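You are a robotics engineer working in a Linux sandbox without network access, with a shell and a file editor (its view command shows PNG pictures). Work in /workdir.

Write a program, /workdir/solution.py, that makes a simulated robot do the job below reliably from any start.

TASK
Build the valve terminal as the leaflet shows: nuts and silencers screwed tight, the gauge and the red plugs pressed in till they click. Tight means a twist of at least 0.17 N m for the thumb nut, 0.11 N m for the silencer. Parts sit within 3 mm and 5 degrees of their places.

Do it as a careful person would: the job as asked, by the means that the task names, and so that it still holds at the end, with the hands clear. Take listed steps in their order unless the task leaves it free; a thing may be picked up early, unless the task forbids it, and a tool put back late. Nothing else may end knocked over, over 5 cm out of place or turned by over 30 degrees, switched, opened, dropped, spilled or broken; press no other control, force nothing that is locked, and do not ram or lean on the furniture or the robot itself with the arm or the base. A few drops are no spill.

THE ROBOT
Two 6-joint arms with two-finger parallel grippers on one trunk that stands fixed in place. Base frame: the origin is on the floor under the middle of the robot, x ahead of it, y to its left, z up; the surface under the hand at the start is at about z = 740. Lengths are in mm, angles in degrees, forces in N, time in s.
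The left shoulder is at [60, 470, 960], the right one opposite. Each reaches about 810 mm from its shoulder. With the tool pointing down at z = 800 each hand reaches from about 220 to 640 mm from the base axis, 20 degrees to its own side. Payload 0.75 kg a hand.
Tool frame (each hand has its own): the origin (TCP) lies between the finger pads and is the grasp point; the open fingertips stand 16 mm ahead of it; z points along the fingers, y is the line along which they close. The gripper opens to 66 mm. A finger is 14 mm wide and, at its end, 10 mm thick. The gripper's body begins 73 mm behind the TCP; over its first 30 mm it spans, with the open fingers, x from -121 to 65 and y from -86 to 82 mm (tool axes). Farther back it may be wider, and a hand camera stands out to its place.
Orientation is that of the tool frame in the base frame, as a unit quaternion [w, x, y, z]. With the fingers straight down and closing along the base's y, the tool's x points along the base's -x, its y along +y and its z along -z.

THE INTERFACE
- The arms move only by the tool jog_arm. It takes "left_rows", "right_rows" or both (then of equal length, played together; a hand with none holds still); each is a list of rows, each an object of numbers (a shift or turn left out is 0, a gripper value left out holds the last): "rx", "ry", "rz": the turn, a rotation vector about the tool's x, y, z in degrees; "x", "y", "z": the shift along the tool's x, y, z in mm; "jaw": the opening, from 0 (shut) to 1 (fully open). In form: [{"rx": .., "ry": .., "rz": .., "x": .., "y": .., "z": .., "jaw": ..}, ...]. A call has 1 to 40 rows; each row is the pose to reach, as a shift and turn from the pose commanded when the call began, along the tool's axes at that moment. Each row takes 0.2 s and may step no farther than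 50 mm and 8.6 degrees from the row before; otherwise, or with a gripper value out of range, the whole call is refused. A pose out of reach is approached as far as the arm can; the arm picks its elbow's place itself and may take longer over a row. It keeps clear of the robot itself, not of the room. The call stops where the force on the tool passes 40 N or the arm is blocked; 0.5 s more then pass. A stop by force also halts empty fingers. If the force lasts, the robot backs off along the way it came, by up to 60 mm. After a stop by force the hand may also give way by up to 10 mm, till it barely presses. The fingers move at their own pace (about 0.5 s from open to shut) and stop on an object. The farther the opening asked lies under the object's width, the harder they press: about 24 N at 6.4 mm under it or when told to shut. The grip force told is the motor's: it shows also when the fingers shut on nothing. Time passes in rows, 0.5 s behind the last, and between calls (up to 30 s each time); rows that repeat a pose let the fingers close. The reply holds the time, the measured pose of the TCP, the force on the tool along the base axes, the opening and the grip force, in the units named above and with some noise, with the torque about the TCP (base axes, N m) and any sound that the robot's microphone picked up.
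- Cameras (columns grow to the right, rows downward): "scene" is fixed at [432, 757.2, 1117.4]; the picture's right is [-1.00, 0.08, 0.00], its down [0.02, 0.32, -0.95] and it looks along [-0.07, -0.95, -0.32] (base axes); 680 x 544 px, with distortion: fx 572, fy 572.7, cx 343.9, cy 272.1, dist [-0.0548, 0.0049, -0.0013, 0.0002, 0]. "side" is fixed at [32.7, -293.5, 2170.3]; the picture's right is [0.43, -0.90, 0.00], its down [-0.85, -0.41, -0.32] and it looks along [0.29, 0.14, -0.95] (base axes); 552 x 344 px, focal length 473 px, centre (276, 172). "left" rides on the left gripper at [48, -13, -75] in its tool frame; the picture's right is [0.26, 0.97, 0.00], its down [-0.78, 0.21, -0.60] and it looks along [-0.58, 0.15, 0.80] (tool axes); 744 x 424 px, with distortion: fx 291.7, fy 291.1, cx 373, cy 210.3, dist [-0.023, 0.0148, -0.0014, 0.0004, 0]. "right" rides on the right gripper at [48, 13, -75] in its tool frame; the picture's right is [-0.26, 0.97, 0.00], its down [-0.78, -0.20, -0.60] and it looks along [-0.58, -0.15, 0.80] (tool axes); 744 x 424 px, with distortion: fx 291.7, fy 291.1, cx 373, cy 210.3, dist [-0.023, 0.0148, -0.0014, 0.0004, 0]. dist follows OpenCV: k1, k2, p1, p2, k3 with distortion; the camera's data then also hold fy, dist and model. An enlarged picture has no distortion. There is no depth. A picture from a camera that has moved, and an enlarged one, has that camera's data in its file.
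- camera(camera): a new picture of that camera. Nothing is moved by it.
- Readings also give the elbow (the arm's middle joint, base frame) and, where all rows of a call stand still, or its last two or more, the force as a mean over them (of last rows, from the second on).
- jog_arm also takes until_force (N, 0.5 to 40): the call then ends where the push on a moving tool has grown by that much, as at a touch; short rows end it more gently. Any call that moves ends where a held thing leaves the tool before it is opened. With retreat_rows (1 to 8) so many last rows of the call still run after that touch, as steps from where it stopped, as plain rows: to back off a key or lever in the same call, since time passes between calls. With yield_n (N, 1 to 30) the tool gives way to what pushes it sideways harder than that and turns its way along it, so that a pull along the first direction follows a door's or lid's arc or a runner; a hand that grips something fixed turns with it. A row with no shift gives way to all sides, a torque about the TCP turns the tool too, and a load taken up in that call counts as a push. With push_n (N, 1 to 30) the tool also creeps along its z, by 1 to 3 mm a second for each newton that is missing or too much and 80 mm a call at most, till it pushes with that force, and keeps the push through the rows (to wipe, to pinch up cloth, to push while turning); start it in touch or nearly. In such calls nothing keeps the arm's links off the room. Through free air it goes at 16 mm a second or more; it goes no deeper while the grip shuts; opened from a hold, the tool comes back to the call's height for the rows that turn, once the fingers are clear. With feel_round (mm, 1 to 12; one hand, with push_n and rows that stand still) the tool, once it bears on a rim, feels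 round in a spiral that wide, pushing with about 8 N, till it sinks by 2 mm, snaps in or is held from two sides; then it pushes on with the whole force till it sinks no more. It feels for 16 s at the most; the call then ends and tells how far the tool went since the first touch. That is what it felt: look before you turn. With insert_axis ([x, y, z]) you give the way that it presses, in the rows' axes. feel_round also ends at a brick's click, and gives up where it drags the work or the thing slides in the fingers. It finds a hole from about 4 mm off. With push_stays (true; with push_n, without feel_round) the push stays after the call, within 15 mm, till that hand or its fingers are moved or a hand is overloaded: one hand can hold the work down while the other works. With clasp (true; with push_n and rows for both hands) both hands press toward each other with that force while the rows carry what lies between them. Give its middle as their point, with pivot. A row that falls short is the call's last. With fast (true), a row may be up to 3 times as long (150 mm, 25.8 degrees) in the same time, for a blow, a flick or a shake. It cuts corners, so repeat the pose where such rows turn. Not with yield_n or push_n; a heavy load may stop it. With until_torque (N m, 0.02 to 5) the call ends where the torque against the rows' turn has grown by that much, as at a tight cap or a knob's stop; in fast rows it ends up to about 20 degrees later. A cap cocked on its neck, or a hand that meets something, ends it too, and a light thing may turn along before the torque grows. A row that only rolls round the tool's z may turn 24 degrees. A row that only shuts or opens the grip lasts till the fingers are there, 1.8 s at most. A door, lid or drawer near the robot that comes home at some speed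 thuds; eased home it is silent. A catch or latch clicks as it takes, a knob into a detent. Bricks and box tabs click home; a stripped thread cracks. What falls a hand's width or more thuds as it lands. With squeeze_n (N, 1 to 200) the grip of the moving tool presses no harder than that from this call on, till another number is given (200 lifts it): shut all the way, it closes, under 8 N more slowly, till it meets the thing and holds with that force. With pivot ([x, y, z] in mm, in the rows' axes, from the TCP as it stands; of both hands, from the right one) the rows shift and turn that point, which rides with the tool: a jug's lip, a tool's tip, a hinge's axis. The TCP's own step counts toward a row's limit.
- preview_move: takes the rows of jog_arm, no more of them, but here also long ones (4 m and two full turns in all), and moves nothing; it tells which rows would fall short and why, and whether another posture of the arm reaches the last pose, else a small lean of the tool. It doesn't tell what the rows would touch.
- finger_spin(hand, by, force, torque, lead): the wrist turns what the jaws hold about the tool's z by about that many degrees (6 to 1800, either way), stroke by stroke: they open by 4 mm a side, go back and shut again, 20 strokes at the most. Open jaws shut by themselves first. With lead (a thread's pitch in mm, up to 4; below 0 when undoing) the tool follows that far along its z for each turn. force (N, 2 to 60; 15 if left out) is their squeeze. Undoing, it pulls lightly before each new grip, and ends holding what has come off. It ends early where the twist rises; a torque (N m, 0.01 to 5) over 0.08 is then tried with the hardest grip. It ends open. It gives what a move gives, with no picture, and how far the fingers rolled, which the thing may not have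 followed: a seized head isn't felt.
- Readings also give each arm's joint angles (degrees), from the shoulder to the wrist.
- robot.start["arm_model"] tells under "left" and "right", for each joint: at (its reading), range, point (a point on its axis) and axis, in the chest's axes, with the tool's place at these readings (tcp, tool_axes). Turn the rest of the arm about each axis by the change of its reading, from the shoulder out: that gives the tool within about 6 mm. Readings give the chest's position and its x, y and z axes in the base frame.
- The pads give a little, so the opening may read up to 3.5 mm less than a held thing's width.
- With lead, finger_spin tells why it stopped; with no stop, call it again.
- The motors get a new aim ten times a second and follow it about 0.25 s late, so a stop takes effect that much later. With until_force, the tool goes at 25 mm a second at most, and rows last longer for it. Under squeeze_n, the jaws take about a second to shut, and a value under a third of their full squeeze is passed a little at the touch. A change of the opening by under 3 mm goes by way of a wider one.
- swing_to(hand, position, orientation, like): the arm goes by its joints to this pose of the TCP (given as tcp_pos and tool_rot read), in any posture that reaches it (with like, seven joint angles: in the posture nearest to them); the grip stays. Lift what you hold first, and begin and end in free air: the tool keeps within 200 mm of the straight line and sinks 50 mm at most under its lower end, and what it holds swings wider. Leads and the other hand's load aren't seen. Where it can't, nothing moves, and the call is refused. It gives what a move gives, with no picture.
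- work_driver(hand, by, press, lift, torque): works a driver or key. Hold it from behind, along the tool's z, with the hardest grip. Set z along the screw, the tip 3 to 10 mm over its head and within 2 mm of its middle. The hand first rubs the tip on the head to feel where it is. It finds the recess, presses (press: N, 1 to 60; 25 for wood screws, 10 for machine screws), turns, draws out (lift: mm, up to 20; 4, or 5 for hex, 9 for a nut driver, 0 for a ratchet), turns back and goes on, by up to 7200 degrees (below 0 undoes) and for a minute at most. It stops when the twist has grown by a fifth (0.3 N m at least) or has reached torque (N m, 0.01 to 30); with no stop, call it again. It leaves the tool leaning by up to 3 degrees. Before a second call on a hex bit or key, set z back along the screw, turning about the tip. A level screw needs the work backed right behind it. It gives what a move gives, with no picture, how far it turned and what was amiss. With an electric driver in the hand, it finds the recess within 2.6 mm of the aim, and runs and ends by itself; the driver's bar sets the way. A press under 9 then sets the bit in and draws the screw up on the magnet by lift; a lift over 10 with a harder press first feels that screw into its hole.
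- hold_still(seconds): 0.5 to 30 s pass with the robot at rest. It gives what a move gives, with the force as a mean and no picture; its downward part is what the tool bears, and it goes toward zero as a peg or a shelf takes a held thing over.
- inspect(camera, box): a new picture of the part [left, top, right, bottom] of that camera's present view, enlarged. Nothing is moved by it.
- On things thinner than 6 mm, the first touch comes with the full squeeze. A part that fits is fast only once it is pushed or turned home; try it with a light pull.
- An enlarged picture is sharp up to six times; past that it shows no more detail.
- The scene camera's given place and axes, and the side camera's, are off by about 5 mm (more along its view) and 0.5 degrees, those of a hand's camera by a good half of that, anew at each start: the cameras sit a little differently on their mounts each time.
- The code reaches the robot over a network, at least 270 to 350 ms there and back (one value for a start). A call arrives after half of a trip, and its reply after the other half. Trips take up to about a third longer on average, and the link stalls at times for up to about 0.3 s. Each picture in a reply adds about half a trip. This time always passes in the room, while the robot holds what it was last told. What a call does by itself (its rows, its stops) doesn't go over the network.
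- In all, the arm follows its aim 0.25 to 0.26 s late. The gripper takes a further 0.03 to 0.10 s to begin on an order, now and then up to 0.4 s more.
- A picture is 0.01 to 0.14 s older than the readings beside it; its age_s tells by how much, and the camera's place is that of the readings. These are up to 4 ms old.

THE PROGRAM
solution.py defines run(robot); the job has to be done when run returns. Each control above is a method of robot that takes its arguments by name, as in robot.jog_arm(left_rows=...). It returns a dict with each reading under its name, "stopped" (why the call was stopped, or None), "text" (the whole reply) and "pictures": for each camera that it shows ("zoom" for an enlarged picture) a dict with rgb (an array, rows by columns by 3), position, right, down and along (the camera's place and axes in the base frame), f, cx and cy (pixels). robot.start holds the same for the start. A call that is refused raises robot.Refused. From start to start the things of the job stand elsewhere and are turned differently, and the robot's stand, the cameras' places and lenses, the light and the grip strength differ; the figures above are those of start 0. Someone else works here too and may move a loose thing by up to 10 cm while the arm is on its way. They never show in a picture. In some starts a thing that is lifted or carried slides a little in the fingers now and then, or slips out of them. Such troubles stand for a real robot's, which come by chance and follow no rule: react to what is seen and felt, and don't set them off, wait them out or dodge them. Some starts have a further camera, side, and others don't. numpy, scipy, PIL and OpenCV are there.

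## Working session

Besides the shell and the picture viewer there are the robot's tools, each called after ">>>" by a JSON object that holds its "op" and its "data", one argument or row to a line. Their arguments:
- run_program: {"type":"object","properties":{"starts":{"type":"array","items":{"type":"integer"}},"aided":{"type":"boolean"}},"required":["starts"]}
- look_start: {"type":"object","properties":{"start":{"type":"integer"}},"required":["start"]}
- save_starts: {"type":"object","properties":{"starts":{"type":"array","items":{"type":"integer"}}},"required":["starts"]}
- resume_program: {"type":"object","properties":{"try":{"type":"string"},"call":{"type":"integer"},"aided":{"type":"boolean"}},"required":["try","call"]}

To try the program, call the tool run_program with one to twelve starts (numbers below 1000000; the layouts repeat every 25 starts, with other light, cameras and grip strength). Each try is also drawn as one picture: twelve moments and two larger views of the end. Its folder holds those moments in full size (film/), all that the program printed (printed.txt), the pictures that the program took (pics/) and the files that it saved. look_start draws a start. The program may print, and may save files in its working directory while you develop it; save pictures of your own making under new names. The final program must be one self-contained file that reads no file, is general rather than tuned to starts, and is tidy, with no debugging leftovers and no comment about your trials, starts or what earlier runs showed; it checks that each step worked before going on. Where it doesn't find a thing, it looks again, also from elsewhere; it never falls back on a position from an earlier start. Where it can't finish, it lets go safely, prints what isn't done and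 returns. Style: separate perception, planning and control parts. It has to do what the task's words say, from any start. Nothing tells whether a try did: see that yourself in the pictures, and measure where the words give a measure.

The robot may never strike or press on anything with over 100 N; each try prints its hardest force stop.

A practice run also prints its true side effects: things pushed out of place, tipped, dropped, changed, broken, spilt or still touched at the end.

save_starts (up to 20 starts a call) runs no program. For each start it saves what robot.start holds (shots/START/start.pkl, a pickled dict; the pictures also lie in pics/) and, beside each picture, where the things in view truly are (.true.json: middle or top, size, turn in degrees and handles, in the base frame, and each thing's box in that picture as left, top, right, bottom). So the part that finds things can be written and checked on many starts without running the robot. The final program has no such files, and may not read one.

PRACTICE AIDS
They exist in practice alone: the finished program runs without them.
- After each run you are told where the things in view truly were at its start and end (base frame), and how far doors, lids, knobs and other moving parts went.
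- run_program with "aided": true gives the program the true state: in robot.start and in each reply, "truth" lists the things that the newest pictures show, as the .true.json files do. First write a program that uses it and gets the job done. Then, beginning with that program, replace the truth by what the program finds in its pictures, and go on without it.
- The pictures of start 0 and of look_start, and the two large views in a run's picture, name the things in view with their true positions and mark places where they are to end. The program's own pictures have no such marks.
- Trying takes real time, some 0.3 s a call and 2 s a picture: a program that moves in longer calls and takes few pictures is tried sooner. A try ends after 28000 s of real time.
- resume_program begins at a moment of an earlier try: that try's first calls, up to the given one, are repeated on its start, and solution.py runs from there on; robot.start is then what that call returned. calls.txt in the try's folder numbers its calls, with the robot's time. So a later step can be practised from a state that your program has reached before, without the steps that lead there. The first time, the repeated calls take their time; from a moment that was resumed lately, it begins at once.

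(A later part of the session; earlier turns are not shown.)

>>> {"op": "run_program", "data": {
  "starts": [176,177,181,185,186,187,188,190,192,194,195,198],
  "aided": true
}}

```text
start 176: the program ran to its end; ended at 2521 s after 1256 calls; force stops 0; side effects: none; picture: runs/031_start176/film.png
truly, at the start (base frame, mm): solenoid valve middle [406.0, 170.0, 763.0], turned 66.0 degrees; solenoid valve middle [516.0, 7.0, 763.0], turned -60.0 degrees; blanking block middle [625.0, -11.0, 757.0], turned 170.0 degrees; solenoid valve middle [593.0, 165.0, 763.0], turned -57.0 degrees; solenoid valve middle [559.0, -96.0, 763.0], turned -161.0 degrees; clamp bar middle [669.0, 211.0, 745.0], turned 78.0 degrees; thumb nut middle [302.0, -99.0, 749.0], turned -121.0 degrees; silencer middle [506.0, -249.0, 762.0], turned 16.0 degrees; blanking plug middle [503.0, -71.0, 754.0], turned 71.0 degrees; thumb nut middle [348.0, -342.0, 749.0], turned -75.0 degrees; silencer middle [371.0, -435.0, 762.0], turned 120.0 degrees; blanking plug middle [524.0, -295.0, 754.0], turned 133.0 degrees; pressure gauge middle [550.0, -463.0, 757.0], turned 124.0 degrees
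truly, at the end (base frame, mm): solenoid valve middle [424.0, 18.0, 799.0], turned -90.0 degrees; solenoid valve middle [424.0, -10.0, 799.0], turned -90.0 degrees; blanking block middle [424.0, -38.0, 793.0], turned -91.0 degrees; solenoid valve middle [424.0, -66.0, 799.0], turned -91.0 degrees; solenoid valve middle [424.0, -94.0, 799.0], turned -90.0 degrees; clamp bar middle [414.0, -37.0, 811.0], turned 90.0 degrees; thumb nut middle [414.0, 52.0, 825.0], turned -161.0 degrees; silencer middle [436.0, -178.0, 792.0], turned 156.0 degrees; blanking plug middle [353.0, -38.0, 791.0], turned 74.0 degrees; thumb nut middle [414.0, -128.0, 825.0], turned -52.0 degrees; silencer middle [358.0, -178.0, 792.0], turned 149.0 degrees; blanking plug middle [377.0, -38.0, 791.0], turned 104.0 degrees; pressure gauge middle [397.0, -218.0, 785.0], turned -91.0 degrees; light sensor middle [604.0, 502.0, 770.0], turned -90.0 degrees; reflector middle [659.0, 502.0, 773.0], turned -90.0 degrees
Trouble with the blanking block on place 3: the fingers did not shut on the blanking block as they should.
The valve terminal is built.

start 177: the program ran to its end; ended at 2625 s after 1449 calls; force stops 0; side effects: none; picture: runs/031_start177/film.png
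truly, at the start (base frame, mm): solenoid valve middle [533.0, 73.0, 763.0], turned 125.0 degrees; solenoid valve middle [503.0, 144.0, 763.0], turned -2.0 degrees; blanking block middle [657.0, 217.0, 757.0], turned 28.0 degrees; solenoid valve middle [475.0, 288.0, 763.0], turned 27.0 degrees; solenoid valve middle [336.0, 222.0, 763.0], turned -159.0 degrees; clamp bar middle [639.0, 60.0, 745.0], turned -95.0 degrees; thumb nut middle [507.0, -47.0, 749.0], turned -67.0 degrees; silencer middle [639.0, -186.0, 762.0], turned -101.0 degrees; blanking plug middle [456.0, -462.0, 746.0], turned -10.0 degrees; thumb nut middle [544.0, -195.0, 749.0], turned 140.0 degrees; silencer middle [557.0, -93.0, 762.0], turned -51.0 degrees; blanking plug middle [510.0, -482.0, 754.0], turned -113.0 degrees; pressure gauge middle [335.0, -322.0, 757.0], turned -26.0 degrees; light sensor middle [604.0, 502.0, 770.0], turned -90.0 degrees; reflector middle [659.0, 502.0, 773.0], turned -90.0 degrees; side guide middle [687.0, 576.0, 749.0], turned 0.0 degrees
truly, at the end (base frame, mm): solenoid valve middle [424.0, -66.0, 799.0], turned -90.0 degrees; solenoid valve middle [424.0, -10.0, 799.0], turned -90.0 degrees; blanking block middle [424.0, -38.0, 793.0], turned -91.0 degrees; solenoid valve middle [424.0, 18.0, 799.0], turned -90.0 degrees; solenoid valve middle [424.0, -94.0, 799.0], turned -90.0 degrees; clamp bar middle [414.0, -38.0, 811.0], turned -90.0 degrees; thumb nut middle [414.0, -128.0, 826.0], turned -45.0 degrees; silencer middle [358.0, -178.0, 792.0], turned -80.0 degrees; blanking plug middle [353.0, -38.0, 791.0], turned 17.0 degrees; thumb nut middle [414.0, 52.0, 825.0], turned 3.0 degrees; silencer middle [436.0, -178.0, 792.0], turned 85.0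 degrees; blanking plug middle [377.0, -38.0, 791.0], turned -131.0 degrees; pressure gauge middle [397.0, -218.0, 785.0], turned -91.0 degrees; light sensor middle [604.0, 502.0, 770.0], turned -90.0 degrees; reflector middle [659.0, 502.0, 773.0], turned -90.0 degrees
The valve terminal is built.

start 181: the program ran to its end; ended at 2315 s after 1221 calls; force stops 0; side effects: none; picture: runs/031_start181/film.png
truly, at the start (base frame, mm): solenoid valve middle [412.0, 256.0, 763.0], turned 119.0 degrees; solenoid valve middle [380.0, 175.0, 763.0], turned -122.0 degrees; blanking block middle [310.0, 176.0, 757.0], turned 178.0 degrees; solenoid valve middle [570.0, 181.0, 763.0], turned 41.0 degrees; solenoid valve middle [508.0, -38.0, 763.0], turned -129.0 degrees; clamp bar middle [576.0, 9.0, 745.0], turned -99.0 degrees; thumb nut middle [510.0, -97.0, 749.0], turned 91.0 degrees; silencer middle [690.0, -256.0, 762.0], turned -45.0 degrees; blanking plug middle [578.0, -513.0, 754.0], turned -43.0 degrees; thumb nut middle [647.0, -347.0, 749.0], turned 18.0 degrees; silencer middle [501.0, -221.0, 762.0], turned 44.0 degrees; blanking plug middle [552.0, -209.0, 754.0], turned -31.0 degrees; pressure gauge middle [334.0, -383.0, 757.0], turned 80.0 degrees
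truly, at the end (base frame, mm): solenoid valve middle [424.0, 18.0, 799.0], turned -90.0 degrees; solenoid valve middle [424.0, -10.0, 799.0], turned -89.0 degrees; blanking block middle [424.0, -38.0, 793.0], turned -90.0 degrees; solenoid valve middle [424.0, -66.0, 799.0], turned -90.0 degrees; solenoid valve middle [424.0, -94.0, 799.0], turned -91.0 degrees; clamp bar middle [414.0, -38.0, 811.0], turned 90.0 degrees; thumb nut middle [414.0, -128.0, 825.0], turned 144.0 degrees; silencer middle [358.0, -178.0, 792.0], turned -44.0 degrees; blanking plug middle [377.0, -38.0, 791.0], turned -56.0 degrees; thumb nut middle [414.0, 52.0, 825.0], turned -43.0 degrees; silencer middle [436.0, -178.0, 792.0], turned -173.0 degrees; blanking plug middle [353.0, -38.0, 791.0], turned -45.0 degrees; pressure gauge middle [397.0, -218.0, 785.0], turned -90.0 degrees; light sensor middle [603.0, 502.0, 770.0], turned -90.0 degrees; reflector middle [659.0, 502.0, 773.0], turned -90.0 degrees
The valve terminal is built.

start 185: the program ran to its end; ended at 3502 s after 1728 calls; force stops 0; side effects: none; picture: runs/031_start185/film.png
truly, at the start (base frame, mm): solenoid valve middle [704.0, 229.0, 763.0], turned 60.0 degrees; solenoid valve middle [312.0, -3.0, 763.0], turned -29.0 degrees; blanking block middle [513.0, -26.0, 757.0], turned 173.0 degrees; solenoid valve middle [550.0, 137.0, 763.0], turned 127.0 degrees; solenoid valve middle [439.0, 165.0, 763.0], turned 66.0 degrees; clamp bar middle [562.0, -42.0, 745.0], turned 94.0 degrees; thumb nut middle [625.0, -409.0, 749.0], turned -172.0 degrees; silencer middle [659.0, -206.0, 762.0], turned 116.0 degrees; blanking plug middle [360.0, -257.0, 754.0], turned 95.0 degrees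; thumb nut middle [336.0, -420.0, 749.0], turned -85.0 degrees; silencer middle [559.0, -293.0, 762.0], turned -82.0 degrees; blanking plug middle [354.0, -360.0, 754.0], turned -102.0 degrees; pressure gauge middle [549.0, -214.0, 757.0], turned 41.0 degrees
truly, at the end (base frame, mm): solenoid valve middle [424.0, -66.0, 799.0], turned -90.0 degrees; solenoid valve middle [424.0, -10.0, 799.0], turned -91.0 degrees; blanking block middle [424.0, -38.0, 793.0], turned -88.0 degrees; solenoid valve middle [424.0, 18.0, 799.0], turned -90.0 degrees; solenoid valve middle [424.0, -94.0, 799.0], turned -91.0 degrees; clamp bar middle [414.0, -39.0, 811.0], turned 90.0 degrees; thumb nut middle [414.0, 52.0, 825.0], turned -175.0 degrees; silencer middle [358.0, -178.0, 792.0], turned 101.0 degrees; blanking plug middle [360.0, -257.0, 754.0], turned 95.0 degrees; thumb nut middle [414.0, -128.0, 825.0], turned -13.0 degrees; silencer middle [436.0, -178.0, 792.0], turned 40.0 degrees; blanking plug middle [377.0, -38.0, 791.0], turned -114.0 degrees; pressure gauge middle [397.0, -218.0, 785.0], turned -91.0 degrees; light sensor middle [604.0, 502.0, 770.0], turned -90.0 degrees; reflector middle [659.0, 502.0, 773.0], turned -90.0 degrees; leaflet middle [792.0, -115.0, 873.0], turned -89.0 degrees
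Trouble with the orange valve on place 5: the right arm did not get where it should (stopped in row 8 (right hand): the held thing left the tool; the commanded pose is now the measured one).
Trouble with the red plug in the near port of the blanked place: the red plug can't be grasped where it lies.
Trouble with the red plug in the near port of the blanked place: the red plug can't be grasped where it lies.
Trouble with the red plug in the near port of the blanked place: the red plug can't be grasped where it lies.
Trouble with the red plug in the near port of the blanked place: the red plug can't be grasped where it lies.
Trouble with the red plug in the near port of the blanked place: the red plug can't be grasped where it lies.
Trouble with the red plug in the near port of the blanked place: the red plug can't be grasped where it lies.
Trouble with the red plug in the near port of the blanked place: the red plug can't be grasped where it lies.
Trouble with the red plug in the near port of the blanked place: the red plug can't be grasped where it lies.
time cap

start 186: the program ran to its end; ended at 2361 s after 1249 calls; force stops 0; side effects: none; picture: runs/031_start186/film.png
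truly, at the start (base frame, mm): solenoid valve middle [381.0, 223.0, 763.0], turned -23.0 degrees; solenoid valve middle [520.0, 175.0, 763.0], turned 55.0 degrees; blanking block middle [487.0, 258.0, 757.0], turned 37.0 degrees; solenoid valve middle [607.0, 136.0, 763.0], turned 15.0 degrees; solenoid valve middle [722.0, 211.0, 763.0], turned 165.0 degrees; clamp bar middle [582.0, -67.0, 745.0], turned 118.0 degrees; thumb nut middle [464.0, -471.0, 749.0], turned -79.0 degrees; silencer middle [626.0, -213.0, 762.0], turned -119.0 degrees; blanking plug middle [549.0, -267.0, 754.0], turned -18.0 degrees; thumb nut middle [327.0, -172.0, 750.0], turned -112.0 degrees; silencer middle [337.0, -377.0, 762.0], turned 101.0 degrees; blanking plug middle [629.0, -307.0, 754.0], turned -29.0 degrees; pressure gauge middle [382.0, -465.0, 757.0], turned 120.0 degrees
truly, at the end (base frame, mm): solenoid valve middle [424.0, 18.0, 799.0], turned -90.0 degrees; solenoid valve middle [424.0, -9.0, 799.0], turned -90.0 degrees; blanking block middle [424.0, -38.0, 793.0], turned -90.0 degrees; solenoid valve middle [424.0, -66.0, 799.0], turned -91.0 degrees; solenoid valve middle [425.0, -93.0, 799.0], turned -90.0 degrees; clamp bar middle [413.0, -39.0, 811.0], turned 90.0 degrees; thumb nut middle [414.0, 52.0, 825.0], turned 174.0 degrees; silencer middle [358.0, -178.0, 792.0], turned -103.0 degrees; blanking plug middle [377.0, -38.0, 791.0], turned -57.0 degrees; thumb nut middle [414.0, -128.0, 825.0], turned -44.0 degrees; silencer middle [436.0, -178.0, 792.0], turned -59.0 degrees; blanking plug middle [353.0, -38.0, 791.0], turned -94.0 degrees; pressure gauge middle [397.0, -218.0, 785.0], turned -91.0 degrees; light sensor middle [603.0, 502.0, 770.0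], turned -90.0 degrees; reflector middle [659.0, 502.0, 773.0], turned -90.0 degrees
Trouble with the clamp bar over the studs: the right arm did not get where it should (stopped in row 1 (right hand): the held thing left the tool; the commanded pose is now the measured one).
The valve terminal is built.

start 187: the program ran to its end; ended at 2677 s after 1420 calls; force stops 0; side effects: none; picture: runs/031_start187/film.png
truly, at the start (base frame, mm): solenoid valve middle [462.0, 115.0, 763.0], turned 174.0 degrees; solenoid valve middle [321.0, -62.0, 763.0], turned -176.0 degrees; blanking block middle [401.0, 178.0, 757.0], turned 143.0 degrees; solenoid valve middle [552.0, 202.0, 763.0], turned 68.0 degrees; solenoid valve middle [638.0, 145.0, 763.0], turned 171.0 degrees; clamp bar middle [570.0, 32.0, 745.0], turned -89.0 degrees; thumb nut middle [522.0, -246.0, 749.0], turned 10.0 degrees; silencer middle [514.0, -164.0, 762.0], turned -177.0 degrees; blanking plug middle [613.0, -515.0, 754.0], turned 132.0 degrees; thumb nut middle [535.0, -118.0, 749.0], turned 98.0 degrees; silencer middle [597.0, -360.0, 762.0], turned 163.0 degrees; blanking plug middle [559.0, -247.0, 754.0], turned 166.0 degrees; pressure gauge middle [491.0, -319.0, 758.0], turned 89.0 degrees
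truly, at the end (base frame, mm): solenoid valve middle [424.0, -115.0, 799.0], turned -90.0 degrees; solenoid valve middle [424.0, -60.0, 799.0], turned -91.0 degrees; blanking block middle [425.0, -87.0, 793.0], turned -90.0 degrees; solenoid valve middle [424.0, -32.0, 799.0], turned -91.0 degrees; solenoid valve middle [424.0, -144.0, 799.0], turned -91.0 degrees; clamp bar middle [414.0, -88.0, 811.0], turned 90.0 degrees; thumb nut middle [414.0, 2.0, 825.0], turned -40.0 degrees; silencer middle [436.0, -228.0, 792.0], turned -38.0 degrees; blanking plug middle [353.0, -88.0, 791.0], turned 130.0 degrees; thumb nut middle [414.0, -178.0, 825.0], turned 133.0 degrees; silencer middle [358.0, -228.0, 792.0], turned 179.0 degrees; blanking plug middle [377.0, -88.0, 791.0], turned 139.0 degrees; pressure gauge middle [397.0, -268.0, 785.0], turned -90.0 degrees; light sensor middle [603.0, 452.0, 770.0], turned -90.0 degrees; reflector middle [659.0, 452.0, 773.0], turned -90.0 degrees
Trouble with the gauge in its port: the right arm did not get where it should (stopped in row 8 (right hand): the held thing left the tool; the commanded pose is now the measured one).
The valve terminal is built.

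start 188: the program ran to its end; ended at 2995 s after 1602 calls; force stops 0; side effects: none; picture: runs/031_start188/film.png
truly, at the start (base frame, mm): solenoid valve middle [505.0, -73.0, 763.0], turned 144.0 degrees; solenoid valve middle [382.0, 137.0, 763.0], turned 120.0 degrees; blanking block middle [345.0, 217.0, 757.0], turned -25.0 degrees; solenoid valve middle [651.0, 183.0, 763.0], turned -133.0 degrees; solenoid valve middle [472.0, 117.0, 763.0], turned -65.0 degrees; clamp bar middle [600.0, -30.0, 745.0], turned 85.0 degrees; thumb nut middle [636.0, -350.0, 749.0], turned -175.0 degrees; silencer middle [654.0, -499.0, 762.0], turned -139.0 degrees; blanking plug middle [495.0, -143.0, 754.0], turned -150.0 degrees; thumb nut middle [636.0, -257.0, 749.0], turned 118.0 degrees; silencer middle [342.0, -385.0, 762.0], turned -70.0 degrees; blanking plug middle [494.0, -171.0, 746.0], turned 105.0 degrees; pressure gauge middle [541.0, -302.0, 757.0], turned -101.0 degrees; leaflet middle [779.0, -242.0, 873.0], turned -90.0 degrees
truly, at the end (base frame, mm): solenoid valve middle [424.0, -32.0, 799.0], turned -90.0 degrees; solenoid valve middle [424.0, -60.0, 799.0], turned -91.0 degrees; blanking block middle [424.0, -88.0, 793.0], turned -90.0 degrees; solenoid valve middle [424.0, -116.0, 799.0], turned -91.0 degrees; solenoid valve middle [424.0, -144.0, 799.0], turned -90.0 degrees; clamp bar middle [414.0, -89.0, 811.0], turned 90.0 degrees; thumb nut middle [414.0, 2.0, 825.0], turned -138.0 degrees; silencer middle [358.0, -228.0, 792.0], turned -102.0 degrees; blanking plug middle [377.0, -88.0, 791.0], turned -167.0 degrees; thumb nut middle [414.0, -178.0, 825.0], turned -135.0 degrees; silencer middle [436.0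, -228.0, 792.0], turned 72.0 degrees; blanking plug middle [353.0, -88.0, 791.0], turned -5.0 degrees; pressure gauge middle [397.0, -268.0, 785.0], turned -90.0 degrees; light sensor middle [604.0, 452.0, 770.0], turned -90.0 degrees; reflector middle [659.0, 452.0, 773.0], turned -90.0 degrees
Trouble with the blue valve on place 4: the blue valve does not show in the fingers.
Trouble with the orange valve on place 5: the left arm did not get where it should (stopped in row 1 (left hand): the held thing left the tool; the commanded pose is now the measured one).
Trouble with the red plug in the near port of the blanked place: the fingers did not shut on the red plug as they should.
The valve terminal is built.

start 190: the program ran to its end; ended at 2516 s after 1353 calls; force stops 0; side effects: none; picture: runs/031_start190/film.png
truly, at the start (base frame, mm): solenoid valve middle [432.0, 207.0, 763.0], turned -169.0 degrees; solenoid valve middle [571.0, -83.0, 763.0], turned 97.0 degrees; blanking block middle [491.0, -96.0, 757.0], turned 177.0 degrees; solenoid valve middle [538.0, 255.0, 763.0], turned -74.0 degrees; solenoid valve middle [536.0, 134.0, 763.0], turned -116.0 degrees; clamp bar middle [608.0, 76.0, 745.0], turned 79.0 degrees; thumb nut middle [527.0, -14.0, 749.0], turned 135.0 degrees; silencer middle [325.0, -373.0, 762.0], turned -84.0 degrees; blanking plug middle [590.0, -141.0, 754.0], turned 140.0 degrees; thumb nut middle [409.0, -497.0, 749.0], turned 46.0 degrees; silencer middle [492.0, -502.0, 762.0], turned 131.0 degrees; blanking plug middle [549.0, -149.0, 754.0], turned 23.0 degrees; pressure gauge middle [567.0, -281.0, 757.0], turned 36.0 degrees
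truly, at the end (base frame, mm): solenoid valve middle [424.0, -66.0, 799.0], turned -90.0 degrees; solenoid valve middle [424.0, -10.0, 799.0], turned -90.0 degrees; blanking block middle [424.0, -38.0, 793.0], turned -91.0 degrees; solenoid valve middle [424.0, 18.0, 799.0], turned -90.0 degrees; solenoid valve middle [424.0, -94.0, 799.0], turned -90.0 degrees; clamp bar middle [414.0, -38.0, 811.0], turned 90.0 degrees; thumb nut middle [414.0, -128.0, 825.0], turned 84.0 degrees; silencer middle [436.0, -178.0, 792.0], turned 105.0 degrees; blanking plug middle [353.0, -38.0, 791.0], turned 129.0 degrees; thumb nut middle [414.0, 52.0, 825.0], turned -124.0 degrees; silencer middle [358.0, -178.0, 792.0], turned 149.0 degrees; blanking plug middle [377.0, -38.0, 791.0], turned -12.0 degrees; pressure gauge middle [397.0, -218.0, 785.0], turned -91.0 degrees; light sensor middle [604.0, 502.0, 770.0], turned -90.0 degrees; reflector middle [659.0, 502.0, 773.0], turned -90.0 degrees
The valve terminal is built.

start 192: the program ran to its end; ended at 2484 s after 1360 calls; force stops 0; side effects: none; picture: runs/031_start192/film.png
truly, at the start (base frame, mm): solenoid valve middle [563.0, 33.0, 763.0], turned -139.0 degrees; solenoid valve middle [502.0, -30.0, 763.0], turned -82.0 degrees; blanking block middle [556.0, 142.0, 757.0], turned -162.0 degrees; solenoid valve middle [305.0, 123.0, 763.0], turned -173.0 degrees; solenoid valve middle [506.0, 218.0, 763.0], turned 168.0 degrees; clamp bar middle [627.0, -59.0, 745.0], turned -96.0 degrees; thumb nut middle [625.0, 181.0, 749.0], turned -106.0 degrees; silencer middle [663.0, -415.0, 762.0], turned 115.0 degrees; blanking plug middle [503.0, -162.0, 754.0], turned 14.0 degrees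; thumb nut middle [546.0, -148.0, 749.0], turned -81.0 degrees; silencer middle [502.0, -529.0, 762.0], turned 72.0 degrees; blanking plug middle [667.0, -262.0, 754.0], turned -69.0 degrees; pressure gauge middle [517.0, -239.0, 757.0], turned 39.0 degrees
truly, at the end (base frame, mm): solenoid valve middle [424.0, -66.0, 799.0], turned -89.0 degrees; solenoid valve middle [424.0, -10.0, 799.0], turned -89.0 degrees; blanking block middle [424.0, -38.0, 793.0], turned -90.0 degrees; solenoid valve middle [424.0, 18.0, 799.0], turned -90.0 degrees; solenoid valve middle [424.0, -94.0, 799.0], turned -90.0 degrees; clamp bar middle [414.0, -38.0, 811.0], turned -90.0 degrees; thumb nut middle [414.0, 52.0, 825.0], turned 153.0 degrees; silencer middle [358.0, -178.0, 792.0], turned 148.0 degrees; blanking plug middle [377.0, -38.0, 791.0], turned -1.0 degrees; thumb nut middle [414.0, -128.0, 825.0], turned 46.0 degrees; silencer middle [436.0, -178.0, 792.0], turned -158.0 degrees; blanking plug middle [353.0, -38.0, 791.0], turned -54.0 degrees; pressure gauge middle [397.0, -218.0, 785.0], turned -90.0 degrees; light sensor middle [604.0, 502.0, 770.0], turned -90.0 degrees; reflector middle [659.0, 502.0, 773.0], turned -90.0 degrees
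The valve terminal is built.

start 194: the program ran to its end; ended at 2894 s after 1601 calls; force stops 0; side effects: none; picture: runs/031_start194/film.png
truly, at the start (base frame, mm): solenoid valve middle [607.0, 91.0, 763.0], turned 19.0 degrees; solenoid valve middle [454.0, 171.0, 763.0], turned 49.0 degrees; blanking block middle [439.0, 252.0, 757.0], turned 55.0 degrees; solenoid valve middle [612.0, 164.0, 763.0], turned 120.0 degrees; solenoid valve middle [358.0, 209.0, 763.0], turned 65.0 degrees; clamp bar middle [596.0, -107.0, 745.0], turned -70.0 degrees; thumb nut middle [540.0, -242.0, 749.0], turned 102.0 degrees; silencer middle [506.0, -162.0, 762.0], turned 114.0 degrees; blanking plug middle [572.0, -409.0, 754.0], turned 126.0 degrees; thumb nut middle [500.0, -57.0, 749.0], turned -99.0 degrees; silencer middle [727.0, -349.0, 762.0], turned -117.0 degrees; blanking plug middle [480.0, -480.0, 754.0], turned 178.0 degrees; pressure gauge middle [347.0, -322.0, 757.0], turned -59.0 degrees
truly, at the end (base frame, mm): solenoid valve middle [424.0, -66.0, 799.0], turned -90.0 degrees; solenoid valve middle [424.0, -10.0, 799.0], turned -90.0 degrees; blanking block middle [424.0, -38.0, 793.0], turned -90.0 degrees; solenoid valve middle [424.0, 18.0, 799.0], turned -91.0 degrees; solenoid valve middle [424.0, -94.0, 799.0], turned -90.0 degrees; clamp bar middle [414.0, -38.0, 811.0], turned -90.0 degrees; thumb nut middle [414.0, 52.0, 825.0], turned -14.0 degrees; silencer middle [436.0, -178.0, 792.0], turned -111.0 degrees; blanking plug middle [353.0, -38.0, 791.0], turned 84.0 degrees; thumb nut middle [414.0, -128.0, 825.0], turned -4.0 degrees; silencer middle [358.0, -178.0, 792.0], turned -14.0 degrees;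 blanking plug middle [377.0, -38.0, 791.0], turned 162.0 degrees; pressure gauge middle [397.0, -218.0, 785.0], turned -91.0 degrees; light sensor middle [604.0, 502.0, 770.0], turned -90.0 degrees; reflector middle [659.0, 502.0, 773.0], turned -90.0 degrees
Trouble with the clamp bar over the studs: the clamp bar does not go in.
The valve terminal is built.

start 195: the program ran to its end; ended at 3502 s after 1728 calls; force stops 2, the hardest at 40 N; side effects: none; picture: runs/031_start195/film.png
truly, at the start (base frame, mm): solenoid valve middle [513.0, 208.0, 763.0], turned 120.0 degrees; solenoid valve middle [490.0, 133.0, 763.0], turned 31.0 degrees; blanking block middle [616.0, 255.0, 757.0], turned -110.0 degrees; solenoid valve middle [349.0, 175.0, 763.0], turned 81.0 degrees; solenoid valve middle [416.0, 207.0, 763.0], turned 176.0 degrees; clamp bar middle [573.0, -8.0, 745.0], turned 79.0 degrees; thumb nut middle [534.0, -258.0, 749.0], turned -86.0 degrees; silencer middle [359.0, -537.0, 762.0], turned 6.0 degrees; blanking plug middle [326.0, -241.0, 754.0], turned 173.0 degrees; thumb nut middle [583.0, -157.0, 749.0], turned 41.0 degrees; silencer middle [488.0, -530.0, 762.0], turned -75.0 degrees; blanking plug middle [516.0, -30.0, 754.0], turned 70.0 degrees; pressure gauge middle [337.0, -347.0, 757.0], turned -165.0 degrees; leaflet middle [789.0, -209.0, 873.0], turned -73.0 degrees
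truly, at the end (base frame, mm): solenoid valve middle [424.0, -66.0, 799.0], turned -90.0 degrees; solenoid valve middle [424.0, -10.0, 799.0], turned -90.0 degrees; blanking block middle [424.0, -38.0, 793.0], turned -90.0 degrees; solenoid valve middle [424.0, 18.0, 799.0], turned -90.0 degrees; solenoid valve middle [424.0, -94.0, 799.0], turned -90.0 degrees; clamp bar middle [414.0, -38.0, 811.0], turned 90.0 degrees; thumb nut middle [414.0, -128.0, 826.0], turned 72.0 degrees; silencer middle [358.0, -178.0, 792.0], turned 17.0 degrees; blanking plug middle [377.0, -38.0, 791.0], turned 160.0 degrees; thumb nut middle [414.0, 52.0, 825.0], turned -90.0 degrees; silencer middle [436.0, -178.0, 792.0], turned 58.0 degrees; blanking plug middle [491.0, -48.0, 746.0], turned 126.0 degrees; pressure gauge middle [397.0, -218.0, 785.0], turned -92.0 degrees; leaflet middle [789.0, -209.0, 873.0], turned -73.0 degrees; light sensor middle [604.0, 502.0, 770.0], turned -90.0 degrees; reflector middle [659.0, 502.0, 773.0], turned -90.0 degrees
Trouble with the blue valve on place 4: the left arm did not get where it should (stopped in row 8 (left hand): the held thing left the tool; the commanded pose is now the measured one).
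Trouble with the orange valve on place 5: the right arm did not get where it should (stopped in row 4 (right hand): the force on the tool passed its limit at 40 N (the readings are from after the stop); the commanded pose is now the measured one).
Trouble with the blanking block on place 3: the left arm did not get where it should (stopped in row 1 (left hand): the held thing left the tool; the commanded pose is now the measured one).
Trouble with the red plug in the near port of the blanked place: the red plug can't be grasped where it lies.
Trouble with the red plug in the near port of the blanked place: the red plug can't be grasped where it lies.
Trouble with the red plug in the near port of the blanked place: the red plug can't be grasped where it lies.
Trouble with the red plug in the near port of the blanked place: the red plug can't be grasped where it lies.
Trouble with the red plug in the near port of the blanked place: the red plug can't be grasped where it lies.
Trouble with the red plug in the near port of the blanked place: the red plug can't be grasped where it lies.
Trouble with the red plug in the near port of the blanked place: the red plug can't be grasped where it lies.
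Trouble with the red plug in the near port of the blanked place: the red plug can't be grasped where it lies.
Trouble with the red plug in the near port of the blanked place: the red plug can't be grasped where it lies.
Trouble with the red plug in the near port of the blanked place: the red plug can't be grasped where it lies.
time cap

start 198: the program ran to its end; ended at 2276 s after 1234 calls; force stops 0; side effects: none; picture: runs/031_start198/film.png
truly, at the start (base frame, mm): solenoid valve middle [539.0, 80.0, 763.0], turned 15.0 degrees; solenoid valve middle [538.0, 247.0, 763.0], turned -163.0 degrees; blanking block middle [499.0, -16.0, 757.0], turned -3.0 degrees; solenoid valve middle [374.0, 229.0, 763.0], turned 144.0 degrees; solenoid valve middle [636.0, 209.0, 763.0], turned -93.0 degrees; clamp bar middle [604.0, -19.0, 745.0], turned -98.0 degrees; thumb nut middle [533.0, -93.0, 749.0], turned 116.0 degrees; silencer middle [590.0, -266.0, 762.0], turned 78.0 degrees; blanking plug middle [431.0, -471.0, 754.0], turned 126.0 degrees; thumb nut middle [515.0, -219.0, 749.0], turned 77.0 degrees; silencer middle [601.0, -462.0, 762.0], turned -114.0 degrees; blanking plug middle [561.0, -179.0, 754.0], turned -69.0 degrees; pressure gauge middle [347.0, -352.0, 757.0], turned 171.0 degrees
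truly, at the end (base frame, mm): solenoid valve middle [424.0, -66.0, 799.0], turned -90.0 degrees; solenoid valve middle [424.0, -10.0, 799.0], turned -91.0 degrees; blanking block middle [424.0, -38.0, 793.0], turned -90.0 degrees; solenoid valve middle [424.0, 18.0, 799.0], turned -90.0 degrees; solenoid valve middle [424.0, -94.0, 799.0], turned -89.0 degrees; clamp bar middle [413.0, -39.0, 811.0], turned -90.0 degrees; thumb nut middle [414.0, -128.0, 825.0], turned 153.0 degrees; silencer middle [358.0, -178.0, 792.0], turned 87.0 degrees; blanking plug middle [377.0, -38.0, 791.0], turned 71.0 degrees; thumb nut middle [414.0, 52.0, 825.0], turned -10.0 degrees; silencer middle [436.0, -178.0, 792.0], turned 17.0 degrees; blanking plug middle [353.0, -38.0, 791.0], turned -64.0 degrees; pressure gauge middle [397.0, -218.0, 785.0], turned -90.0 degrees; light sensor middle [604.0, 502.0, 770.0], turned -90.0 degrees; reflector middle [659.0, 502.0, 773.0], turned -90.0 degrees
The valve terminal is built.
```

```bash
cd /workdir; grep -E "TROUBLE|DONE|pick |truth study|studied|stock|truth loose" runs/031_start185/notes.txt | tail -60 | cut -c1-250 | head -50; grep -m1 stock runs/031_start185/notes.txt
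```

```text
[1071 2034] truth loose right silencer [ 3.55  7.26 -0.17] yaw -117.86 tilt 0.32 0 [559.0, -293.0, 762.0] -82.0
[1071 2034] pick right 0.32 [   0.     -0.     28.1  -173.87   46.59    0.  ] 19.6 35.6 [ 562.55 -285.77  767.43] [ 0.    0.01 -1.  ]
[1112 2111] DONE the silencer in the far exhaust
[1231 2309] truth loose right silencer [1.81 8.96 0.92] yaw 152.02 tilt 0.09 0 [659.0, -206.0, 762.0] 116.0
[1231 2309] pick right 4.19 [ -2.86  -1.65  22.72 -39.   145.55  10.45] 19.6 35.6 [ 657.89 -198.59  763.13] [ 0.44  0.24 -0.87]
[1262 2356] truth loose right silencer [ 7.1   6.3  -0.58] yaw 155.85 tilt 0.2 0 [487.0, -498.0, 762.0] -33.0
[1262 2356] pick right 0.28 [ -0.    -0.    28.1  -90.   155.88   0.  ] 19.6 35.6 [ 494.09 -491.68  767.02] [ 0. -0. -1.]
[1303 2420] DONE the silencer in the near exhaust
[1364 2547] truth loose right gauge [2.28 7.35 0.22] yaw 0.33 tilt 0.23 0 [549.0, -214.0, 757.0] 41.0
[1367 2551] truth loose right gauge [ 2.16  7.62 -0.04] yaw -0.1 tilt 0.26 0 [549.0, -214.0, 757.0] 41.0
[1367 2551] pick right 0.51 [ -0.     0.    32.6   46.59 173.87  -0.  ] 35.8 51.8 [ 551.14 -206.45  772.13] [ 0.  0. -1.]
[1404 2612] DONE the gauge in its port
[1407 2629] truth loose right red plug [ 5.11  3.4  -1.08] yaw 9.17 tilt 0.24 0 [354.0, -360.0, 754.0] -102.0
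[1407 2629] pick right 0.69 [ -0.    -0.    30.1  -68.88 166.3    0.  ] 12 28.0 [ 359.04 -356.59  769.52] [ 0. -0. -1.]
[1443 2685] DONE the red plug in the far port of the blanked place
[1458 2724] studied red plug 90.0 955.3 0.88 [1.0, 0.97, 1.0, 1.0] 1.41
[1458 2724] studied red plug 88.09 957.62 0.88 [1.0, 0.97, 0.99, 1.0] 1.42
[1458 2724] studied red plug 121.7 831.89 0.76 [0.39, 0.75, 0.94, 0.92] 1.13
[1458 2724] truth study right red plug [3.11 3.04 0.52] yaw -159.99 tilt 89.62 90 [360.0, -257.0, 754.0] 95.0
[1458 2724] TROUBLE the red plug in the near port of the blanked place the red plug can't be grasped where it lies
[1478 2784] stock [('red plug', 363.0, -254.0, 755.0)]
[1492 2820] studied red plug 90.0 957.81 0.89 [0.99, 0.96, 1.0, 1.0] 1.41
[1492 2820] studied red plug 85.44 975.16 0.89 [0.99, 0.96, 0.99, 1.0] 1.42
[1492 2820] studied red plug 104.51 906.89 0.83 [1.0, 0.9, 0.99, 1.0] 1.38
[1492 2820] truth study right red plug [2.82 3.5  0.66] yaw 115.75 tilt 86.91 90 [360.0, -257.0, 754.0] 95.0
[1492 2820] TROUBLE the red plug in the near port of the blanked place the red plug can't be grasped where it lies
[1512 2877] stock [('red plug', 363.0, -253.0, 755.0)]
[1526 2914] studied red plug 90.0 961.26 0.88 [1.0, 0.97, 0.99, 1.0] 1.42
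[1526 2914] studied red plug 90.0 961.26 0.88 [1.0, 0.97, 0.99, 1.0] 1.42
[1526 2914] truth study right red plug [3.29 3.2  0.11] yaw -60.88 tilt 90.18 90 [360.0, -257.0, 754.0] 95.0
[1526 2914] TROUBLE the red plug in the near port of the blanked place the red plug can't be grasped where it lies
[1546 2972] stock [('red plug', 363.0, -254.0, 754.0)]
[1560 3009] studied red plug 90.0 963.89 0.89 [1.0, 0.97, 0.99, 1.0] 1.42
[1560 3009] studied red plug 85.99 976.25 0.89 [0.99, 0.97, 1.0, 1.0] 1.43
[1560 3009] truth study right red plug [ 2.84  3.16 -0.65] yaw 97.63 tilt 88.0 90 [360.0, -257.0, 754.0] 95.0
[1560 3009] TROUBLE the red plug in the near port of the blanked place the red plug can't be grasped where it lies
[1580 3067] stock [('red plug', 363.0, -254.0, 753.0)]
[1594 3106] studied red plug 90.0 965.1 0.89 [0.99, 0.97, 1.0, 1.0] 1.42
[1594 3106] studied red plug 82.97 974.21 0.89 [1.0, 0.97, 0.99, 1.0] 1.43
[1594 3106] studied red plug 104.35 916.88 0.84 [0.98, 0.92, 1.0, 0.99] 1.39
[1594 3106] truth study right red plug [ 3.28  4.12 -0.67] yaw -90.95 tilt 86.66 90 [360.0, -257.0, 754.0] 95.0
[1594 3106] TROUBLE the red plug in the near port of the blanked place the red plug can't be grasped where it lies
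[1614 3165] stock [('red plug', 363.0, -253.0, 753.0)]
[1628 3205] studied red plug 90.0 961.76 0.89 [1.0, 0.97, 0.99, 1.0] 1.42
[1628 3205] studied red plug 90.0 961.76 0.89 [1.0, 0.97, 0.99, 1.0] 1.42
[1628 3205] studied red plug 120.97 826.49 0.77 [0.93, 0.81, 0.94, 0.92] 1.28
[1628 3205] truth study right red plug [2.74 3.44 1.38] yaw -164.63 tilt 88.34 90 [360.0, -257.0, 754.0] 95.0
[1628 3205] TROUBLE the red plug in the near port of the blanked place the red plug can't be grasped where it lies
[1648 3265] stock [('red plug', 363.0, -254.0, 755.0)]
[1662 3302] studied red plug 90.0 966.54 0.89 [1.0, 0.97, 1.0, 1.0] 1.42
[42 120] stock [('blue valve', 699.0, 238.0, 763.0), ('blue valve', 547.0, 143.0, 763.0), ('green valve', 312.0, 0.0, 763.0), ('orange valve', 435.0, 171.0, 763.0), ('clamp bar', 563.0, -35.0, 745.0), ('blanking block', 515.0, -19.0, 757.0), ('gauge', 554.0, -206.0, 757.0), ('silencer', 665.0, -197.0, 762.0), ('silencer', 564.0, -287.0, 762.0), ('red plug', 365.0, -251.0, 752.0), ('red plug', 359.0, -356.0, 753.0), ('thumb nut', 632.0, -401.0, 749.0), ('thumb nut', 344.0, -416.0, 749.0)]
```

```bash
cd /workdir; grep -E "TROUBLE|DONE|pick |truth study|stock|truth loose" runs/031_start195/notes.txt | cut -c1-330 | head -90
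```

```text
[42 117] stock [('blue valve', 517.0, 208.0, 762.0), ('blue valve', 354.0, 175.0, 762.0), ('green valve', 495.0, 133.0, 762.0), ('orange valve', 420.0, 207.0, 762.0), ('clamp bar', 577.0, -8.0, 745.0), ('blanking block', 620.0, 254.0, 756.0), ('gauge', 339.0, -346.0, 757.0), ('silencer', 360.0, -537.0, 762.0), ('silencer', 489.0
[45 144] truth loose left blue valve [ 4.71  1.2  -1.03] yaw -0.58 tilt 0.28 0 [349.0, 175.0, 763.0] 81.0
[57 168] truth study left blue valve [3.87 0.47 1.35] yaw 0.21 tilt 2.89 0 [349.0, 175.0, 763.0] 81.0
[60 182] truth loose left blue valve [ 4.38  0.29 -0.29] yaw 1.3 tilt 2.75 0 [349.0, 175.0, 763.0] 81.0
[60 182] pick left 1.51 [ -0.     2.87  32.72 119.27 119.27 -15.7 ] 54 66.0 [353.17 172.55 772.79] [-0.01  0.25 -0.97]
[116 254] DONE the blue valve on place 1
[120 262] truth loose left green valve [ 4.99 -0.34 -1.35] yaw -0.15 tilt 0.35 0 [490.0, 133.0, 763.0] 31.0
[120 262] pick left 2.62 [ -0.     2.87  32.72 119.27 119.27 -15.7 ] 54 66.0 [492.43 131.45 771.71] [ 0.22  0.13 -0.97]
[165 319] DONE the green valve on place 2
[169 328] truth loose left blue valve [ 4.86 -0.51 -2.12] yaw 0.13 tilt 0.43 0 [513.0, 208.0, 763.0] 120.0
[169 328] pick left 6.95 [  -0.     -0.     28.6  -127.28  127.28    0.  ] 54 66.0 [517.64 207.35 766.81] [-0.01 -0.   -1.  ]
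[205 380] truth loose left blue valve [ 4.21  0.68 -0.66] yaw -0.3 tilt 0.58 0 [341.0, 161.0, 763.0] 90.0
[218 406] truth study left blue valve [3.46 0.42 0.84] yaw 0.27 tilt 3.06 0 [341.0, 161.0, 763.0] 90.0
[222 418] truth loose left blue valve [ 3.66  0.07 -0.31] yaw 2.31 tilt 2.78 0 [341.0, 161.0, 763.0] 90.0
[222 418] pick left 4.41 [ -0.     5.55  31.61 110.4  110.4  -29.58] 54 66.0 [345.01 155.61 771.69] [-0.06  0.49 -0.87]
[235 437] TROUBLE the blue valve on place 4 the left arm did not get where it should (stopped in row 8 (left hand): the held thing left the tool; the commanded pose is now the measured one)
[257 487] stock [('orange valve', 420.0, 207.0, 762.0), ('clamp bar', 577.0, -8.0, 745.0), ('blanking block', 620.0, 254.0, 756.0), ('gauge', 339.0, -346.0, 757.0), ('silencer', 360.0, -537.0, 762.0), ('silencer', 489.0, -530.0, 762.0), ('red plug', 520.0, -29.0, 753.0), ('red plug', 327.0, -240.0, 753.0), ('thumb nut', 585.0, -
[269 511] truth study left blue valve [ 3.83 -0.4   0.9 ] yaw -0.16 tilt 2.99 0 [347.0, 155.0, 763.0] 91.0
[273 524] truth loose left blue valve [ 4.21 -0.47 -0.52] yaw 1.63 tilt 2.62 0 [347.0, 155.0, 763.0] 91.0
[273 524] pick left 4.4 [ -0.     5.55  31.61 110.4  110.4  -29.58] 54 66.0 [351.56 149.1  771.49] [-0.06  0.49 -0.87]
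[316 584] DONE the blue valve on place 4
[319 592] truth loose left orange valve [ 4.06 -0.15 -1.67] yaw 0.13 tilt 0.15 0 [416.0, 207.0, 763.0] 176.0
[319 592] pick left 7.38 [ -0.    0.   28.6   0.  180.    0. ] 22 38.0 [420.02 206.55 767.25] [ 0. -0. -1.]
[353 646] truth loose right orange valve [ 5.    1.18 -0.76] yaw 0.23 tilt 0.24 0 [339.0, 162.0, 763.0] -119.0
[367 677] truth study left orange valve [ 4.77 -0.02 -0.15] yaw -0.43 tilt 3.09 0 [339.0, 162.0, 763.0] -119.0
[372 698] truth loose right orange valve [ 5.24  0.79 -0.75] yaw -2.02 tilt 2.56 0 [339.0, 162.0, 763.0] -119.0
[372 698] pick right 5.11 [  -0.     -6.5    33.26 -110.4   110.4    29.58] 54 66.0 [340.71 157.26 772.8 ] [ 0.29  0.41 -0.86]
[388 722] TROUBLE the orange valve on place 5 the right arm did not get where it should (stopped in row 4 (right hand): the force on the tool passed its limit at 40 N (the readings are from after the stop); the commanded pose is now the measured one)
[423 800] stock [('clamp bar', 577.0, -8.0, 745.0), ('blanking block', 620.0, 254.0, 756.0), ('gauge', 339.0, -346.0, 757.0), ('silencer', 360.0, -537.0, 762.0), ('silencer', 489.0, -530.0, 762.0), ('red plug', 520.0, -29.0, 753.0), ('red plug', 327.0, -240.0, 753.0), ('thumb nut', 585.0, -158.0, 749.0), ('thumb nut', 536.0, -25
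[426 809] truth loose right orange valve [ 2.94  0.37 -1.11] yaw 0.66 tilt 0.51 0 [520.0, -198.0, 763.0] -120.0
[438 828] truth study right orange valve [ 3.56  0.01 -0.12] yaw 0.3 tilt 3.98 0 [520.0, -198.0, 763.0] -120.0
[441 842] truth loose right orange valve [ 3.55  0.47 -0.92] yaw -0.28 tilt 3.74 0 [520.0, -198.0, 763.0] -120.0
[441 842] pick right 0.45 [  -0.     -1.45   33.01 -123.4   123.4     8.09] 54 66.0 [ 522.41 -199.03  772.34] [ 0.13  0.12 -0.98]
[484 897] DONE the orange valve on place 5
[488 912] truth loose left blanking block [ 5.01 -0.15 -2.84] yaw -0.54 tilt 0.11 0 [616.0, 255.0, 757.0] -110.0
[488 912] pick left 6.63 [ -1.71   0.    28.38   0.   165.     0.  ] 22 38.0 [619.38 255.46 765.84] [ 0.24 -0.09 -0.97]
[502 931] TROUBLE the blanking block on place 3 the left arm did not get where it should (stopped in row 1 (left hand): the held thing left the tool; the commanded pose is now the measured one)
[524 978] stock [('clamp bar', 577.0, -8.0, 745.0), ('gauge', 339.0, -346.0, 757.0), ('silencer', 360.0, -537.0, 762.0), ('silencer', 489.0, -530.0, 762.0), ('red plug', 520.0, -29.0, 753.0), ('red plug', 327.0, -240.0, 753.0), ('thumb nut', 585.0, -158.0, 749.0), ('thumb nut', 536.0, -259.0, 749.0), ('blanking block', 599.0, 24
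[536 1012] truth study left blanking block [ 5.21  0.13 -2.65] yaw -174.14 tilt 90.01 90 [595.0, 244.0, 751.0] 99.0
[539 1036] truth loose left blanking block [ 4.72  0.17 -2.22] yaw -174.15 tilt 90.03 90 [595.0, 244.0, 751.0] 99.0
[539 1036] pick left 11.47 [ -0.    10.72  19.13  58.11  58.11 -75.73] 54 66.0 [600.38 241.83 759.5 ] [ 0.06 -0.25 -0.97]
[573 1095] truth loose right blanking block [ 6.12  1.45 -0.89] yaw 177.92 tilt 90.25 90 [340.0, 162.0, 751.0] 32.0
[573 1095] pick right 8.19 [   0.      7.91   32.31  105.7  -105.7    35.88] 54 66.0 [332.55 155.66 757.96] [ 0.69  0.4  -0.61]
[604 1146] truth loose right blanking block [ 2.07 -0.58 -0.73] yaw -0.31 tilt 0.23 0 [427.0, -497.0, 757.0] 180.0
[604 1146] pick right 0.89 [  -0.     -2.87   32.72 -119.27  119.27   15.7 ] 54 66.0 [ 426.18 -497.51  772.28] [ 0.26 -0.   -0.97]
[645 1199] DONE the blanking block on place 3
[663 1241] truth loose right clamp bar [ 4.73  1.4  -1.14] yaw 0.13 tilt 0.12 0 [573.0, -8.0, 745.0] 79.0
[663 1241] pick right 15.39 [ -0.    11.6   17.8  100.84 100.84 -41.77] 16 66.0 [589.23 -23.37 756.65] [ 0.25  0.66 -0.71]
[697 1295] truth loose right clamp bar [ 0.38  0.69 -1.34] yaw -0.16 tilt 0.49 0 [429.0, -556.0, 745.0] 120.0
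[697 1295] pick right 3.05 [ -0.     2.14  22.46 123.4  123.4   -8.09] 16 32.0 [ 430.3 -557.2  761.1] [-0.06  0.12 -0.99]
[738 1351] DONE the clamp bar over the studs
[742 1367] truth loose right thumb nut [ 1.69 -1.44  1.6 ] yaw -130.71 tilt 0.3 0 [583.0, -157.0, 749.0] 41.0
[742 1367] pick right 5.73 [ -4.81  -2.77  22.21 -39.   145.55  10.45] 24.4 40.4 [ 579.96 -161.22  763.72] [ 0.43  0.25 -0.87]
[784 1432] truth loose left thumb nut [3.5  0.43 1.85] yaw -128.72 tilt 0.86 0 [340.0, 150.0, 749.0] 71.0
[784 1432] pick left 1.34 [ -0.     0.    19.2   46.59 173.87  -0.  ] 24.4 40.4 [343.42 150.3  760.92] [ 0.01  0.01 -1.  ]
[821 1496] DONE the thumb nut on the left stud
[825 1513] truth loose right thumb nut [ 2.71 -0.49  1.37] yaw -5.55 tilt 0.07 0 [534.0, -258.0, 749.0] -86.0
[825 1513] pick right 0.02 [ -0.    0.   19.2   0.  180.    0. ] 24.4 40.4 [ 536.72 -258.5   760.45] [-0.  0. -1.]
[861 1566] DONE the thumb nut on the right stud
[1045 1968] truth loose right silencer [ 1.97 -0.13  0.59] yaw -17.14 tilt 0.14 0 [488.0, -530.0, 762.0] -75.0
[1045 1968] pick right 0.26 [ -0.    -0.    28.1  -46.59 173.87   0.  ] 19.6 35.6 [ 489.96 -530.11  768.19] [ 0. -0. -1.]
[1085 2023] DONE the silencer in the far exhaust
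[1205 2213] truth loose right silencer [ 1.37 -0.58  0.78] yaw -98.77 tilt 0.16 0 [359.0, -537.0, 762.0] 6.0
[1217 2235] truth study right silencer [ 1.36 -0.9   0.56] yaw 8.34 tilt 0.12 0 [359.0, -537.0, 762.0] 6.0
[1220 2246] truth loose right silencer [ 1.19 -0.67  0.64] yaw 12.6 tilt 0.13 0 [359.0, -537.0, 762.0] 6.0
[1220 2246] pick right 0.23 [ -0.     0.    28.1  109.58 142.8   -0.  ] 19.6 35.6 [ 360.2  -537.66  768.24] [-0. -0. -1.]
[1260 2307] DONE the silencer in the near exhaust
[1314 2421] truth loose right gauge [3.14 0.84 0.28] yaw 0.95 tilt 0.21 0 [337.0, -347.0, 757.0] -165.0
[1314 2421] pick right 0.14 [  -0.     -0.     32.6  -127.28  127.28    0.  ] 35.8 51.8 [ 340.09 -346.18  772.46] [ 0.  0. -1.]
[1350 2470] DONE the gauge in its port
[1353 2482] truth loose right red plug [ 2.74  0.77 -1.32] yaw 95.19 tilt 0.12 0 [326.0, -241.0, 754.0] 173.0
[1353 2482] pick right 0.72 [ -0.    -0.    30.1  -46.59 173.87   0.  ] 12 28.0 [ 328.71 -240.25  769.28] [ 0.  0. -1.]
[1392 2539] DONE the red plug in the far port of the blanked place
[1396 2552] truth loose red plug unseen [([377.0, -38.0, 791.0], 160.0, 0), ([491.0, -48.0, 746.0], 126.0, 90), ([377.0, -38.0, 791.0], 160.0, 0)]
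[1409 2571] truth study right red plug [ 3.77  0.75 -2.8 ] yaw 175.45 tilt 88.97 90 [491.0, -48.0, 746.0] 126.0
[1409 2571] TROUBLE the red plug in the near port of the blanked place the red plug can't be grasped where it lies
[1429 2642] stock [('red plug', 495.0, -47.0, 746.0)]
[1442 2674] truth study right red plug [ 3.44 -0.76 -1.21] yaw -173.81 tilt 87.77 90 [491.0, -48.0, 746.0] 126.0
[1442 2674] TROUBLE the red plug in the near port of the blanked place the red plug can't be grasped where it lies
[1462 2734] stock [('red plug', 494.0, -49.0, 746.0)]
[1475 2766] truth study right red plug [ 3.63 -0.71 -1.23] yaw -126.83 tilt 87.92 90 [491.0, -48.0, 746.0] 126.0
[1475 2766] TROUBLE the red plug in the near port of the blanked place the red plug can't be grasped where it lies
[1495 2825] stock [('red plug', 495.0, -49.0, 746.0)]
[1508 2856] truth study right red plug [ 3.49 -0.65 -0.79] yaw 179.3 tilt 88.34 90 [491.0, -48.0, 746.0] 126.0
[1508 2856] TROUBLE the red plug in the near port of the blanked place the red plug can't be grasped where it lies
[1528 2915] stock [('red plug', 494.0, -49.0, 746.0)]
[1541 2948] truth study right red plug [ 3.62 -0.62 -1.07] yaw -107.14 tilt 86.72 90 [491.0, -48.0, 746.0] 126.0
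[1541 2948] TROUBLE the red plug in the near port of the blanked place the red plug can't be grasped where it lies
[1561 3010] stock [('red plug', 495.0, -49.0, 746.0)]
[1574 3044] truth study right red plug [ 3.68 -0.5  -1.14] yaw -122.5 tilt 87.38 90 [491.0, -48.0, 746.0] 126.0
```

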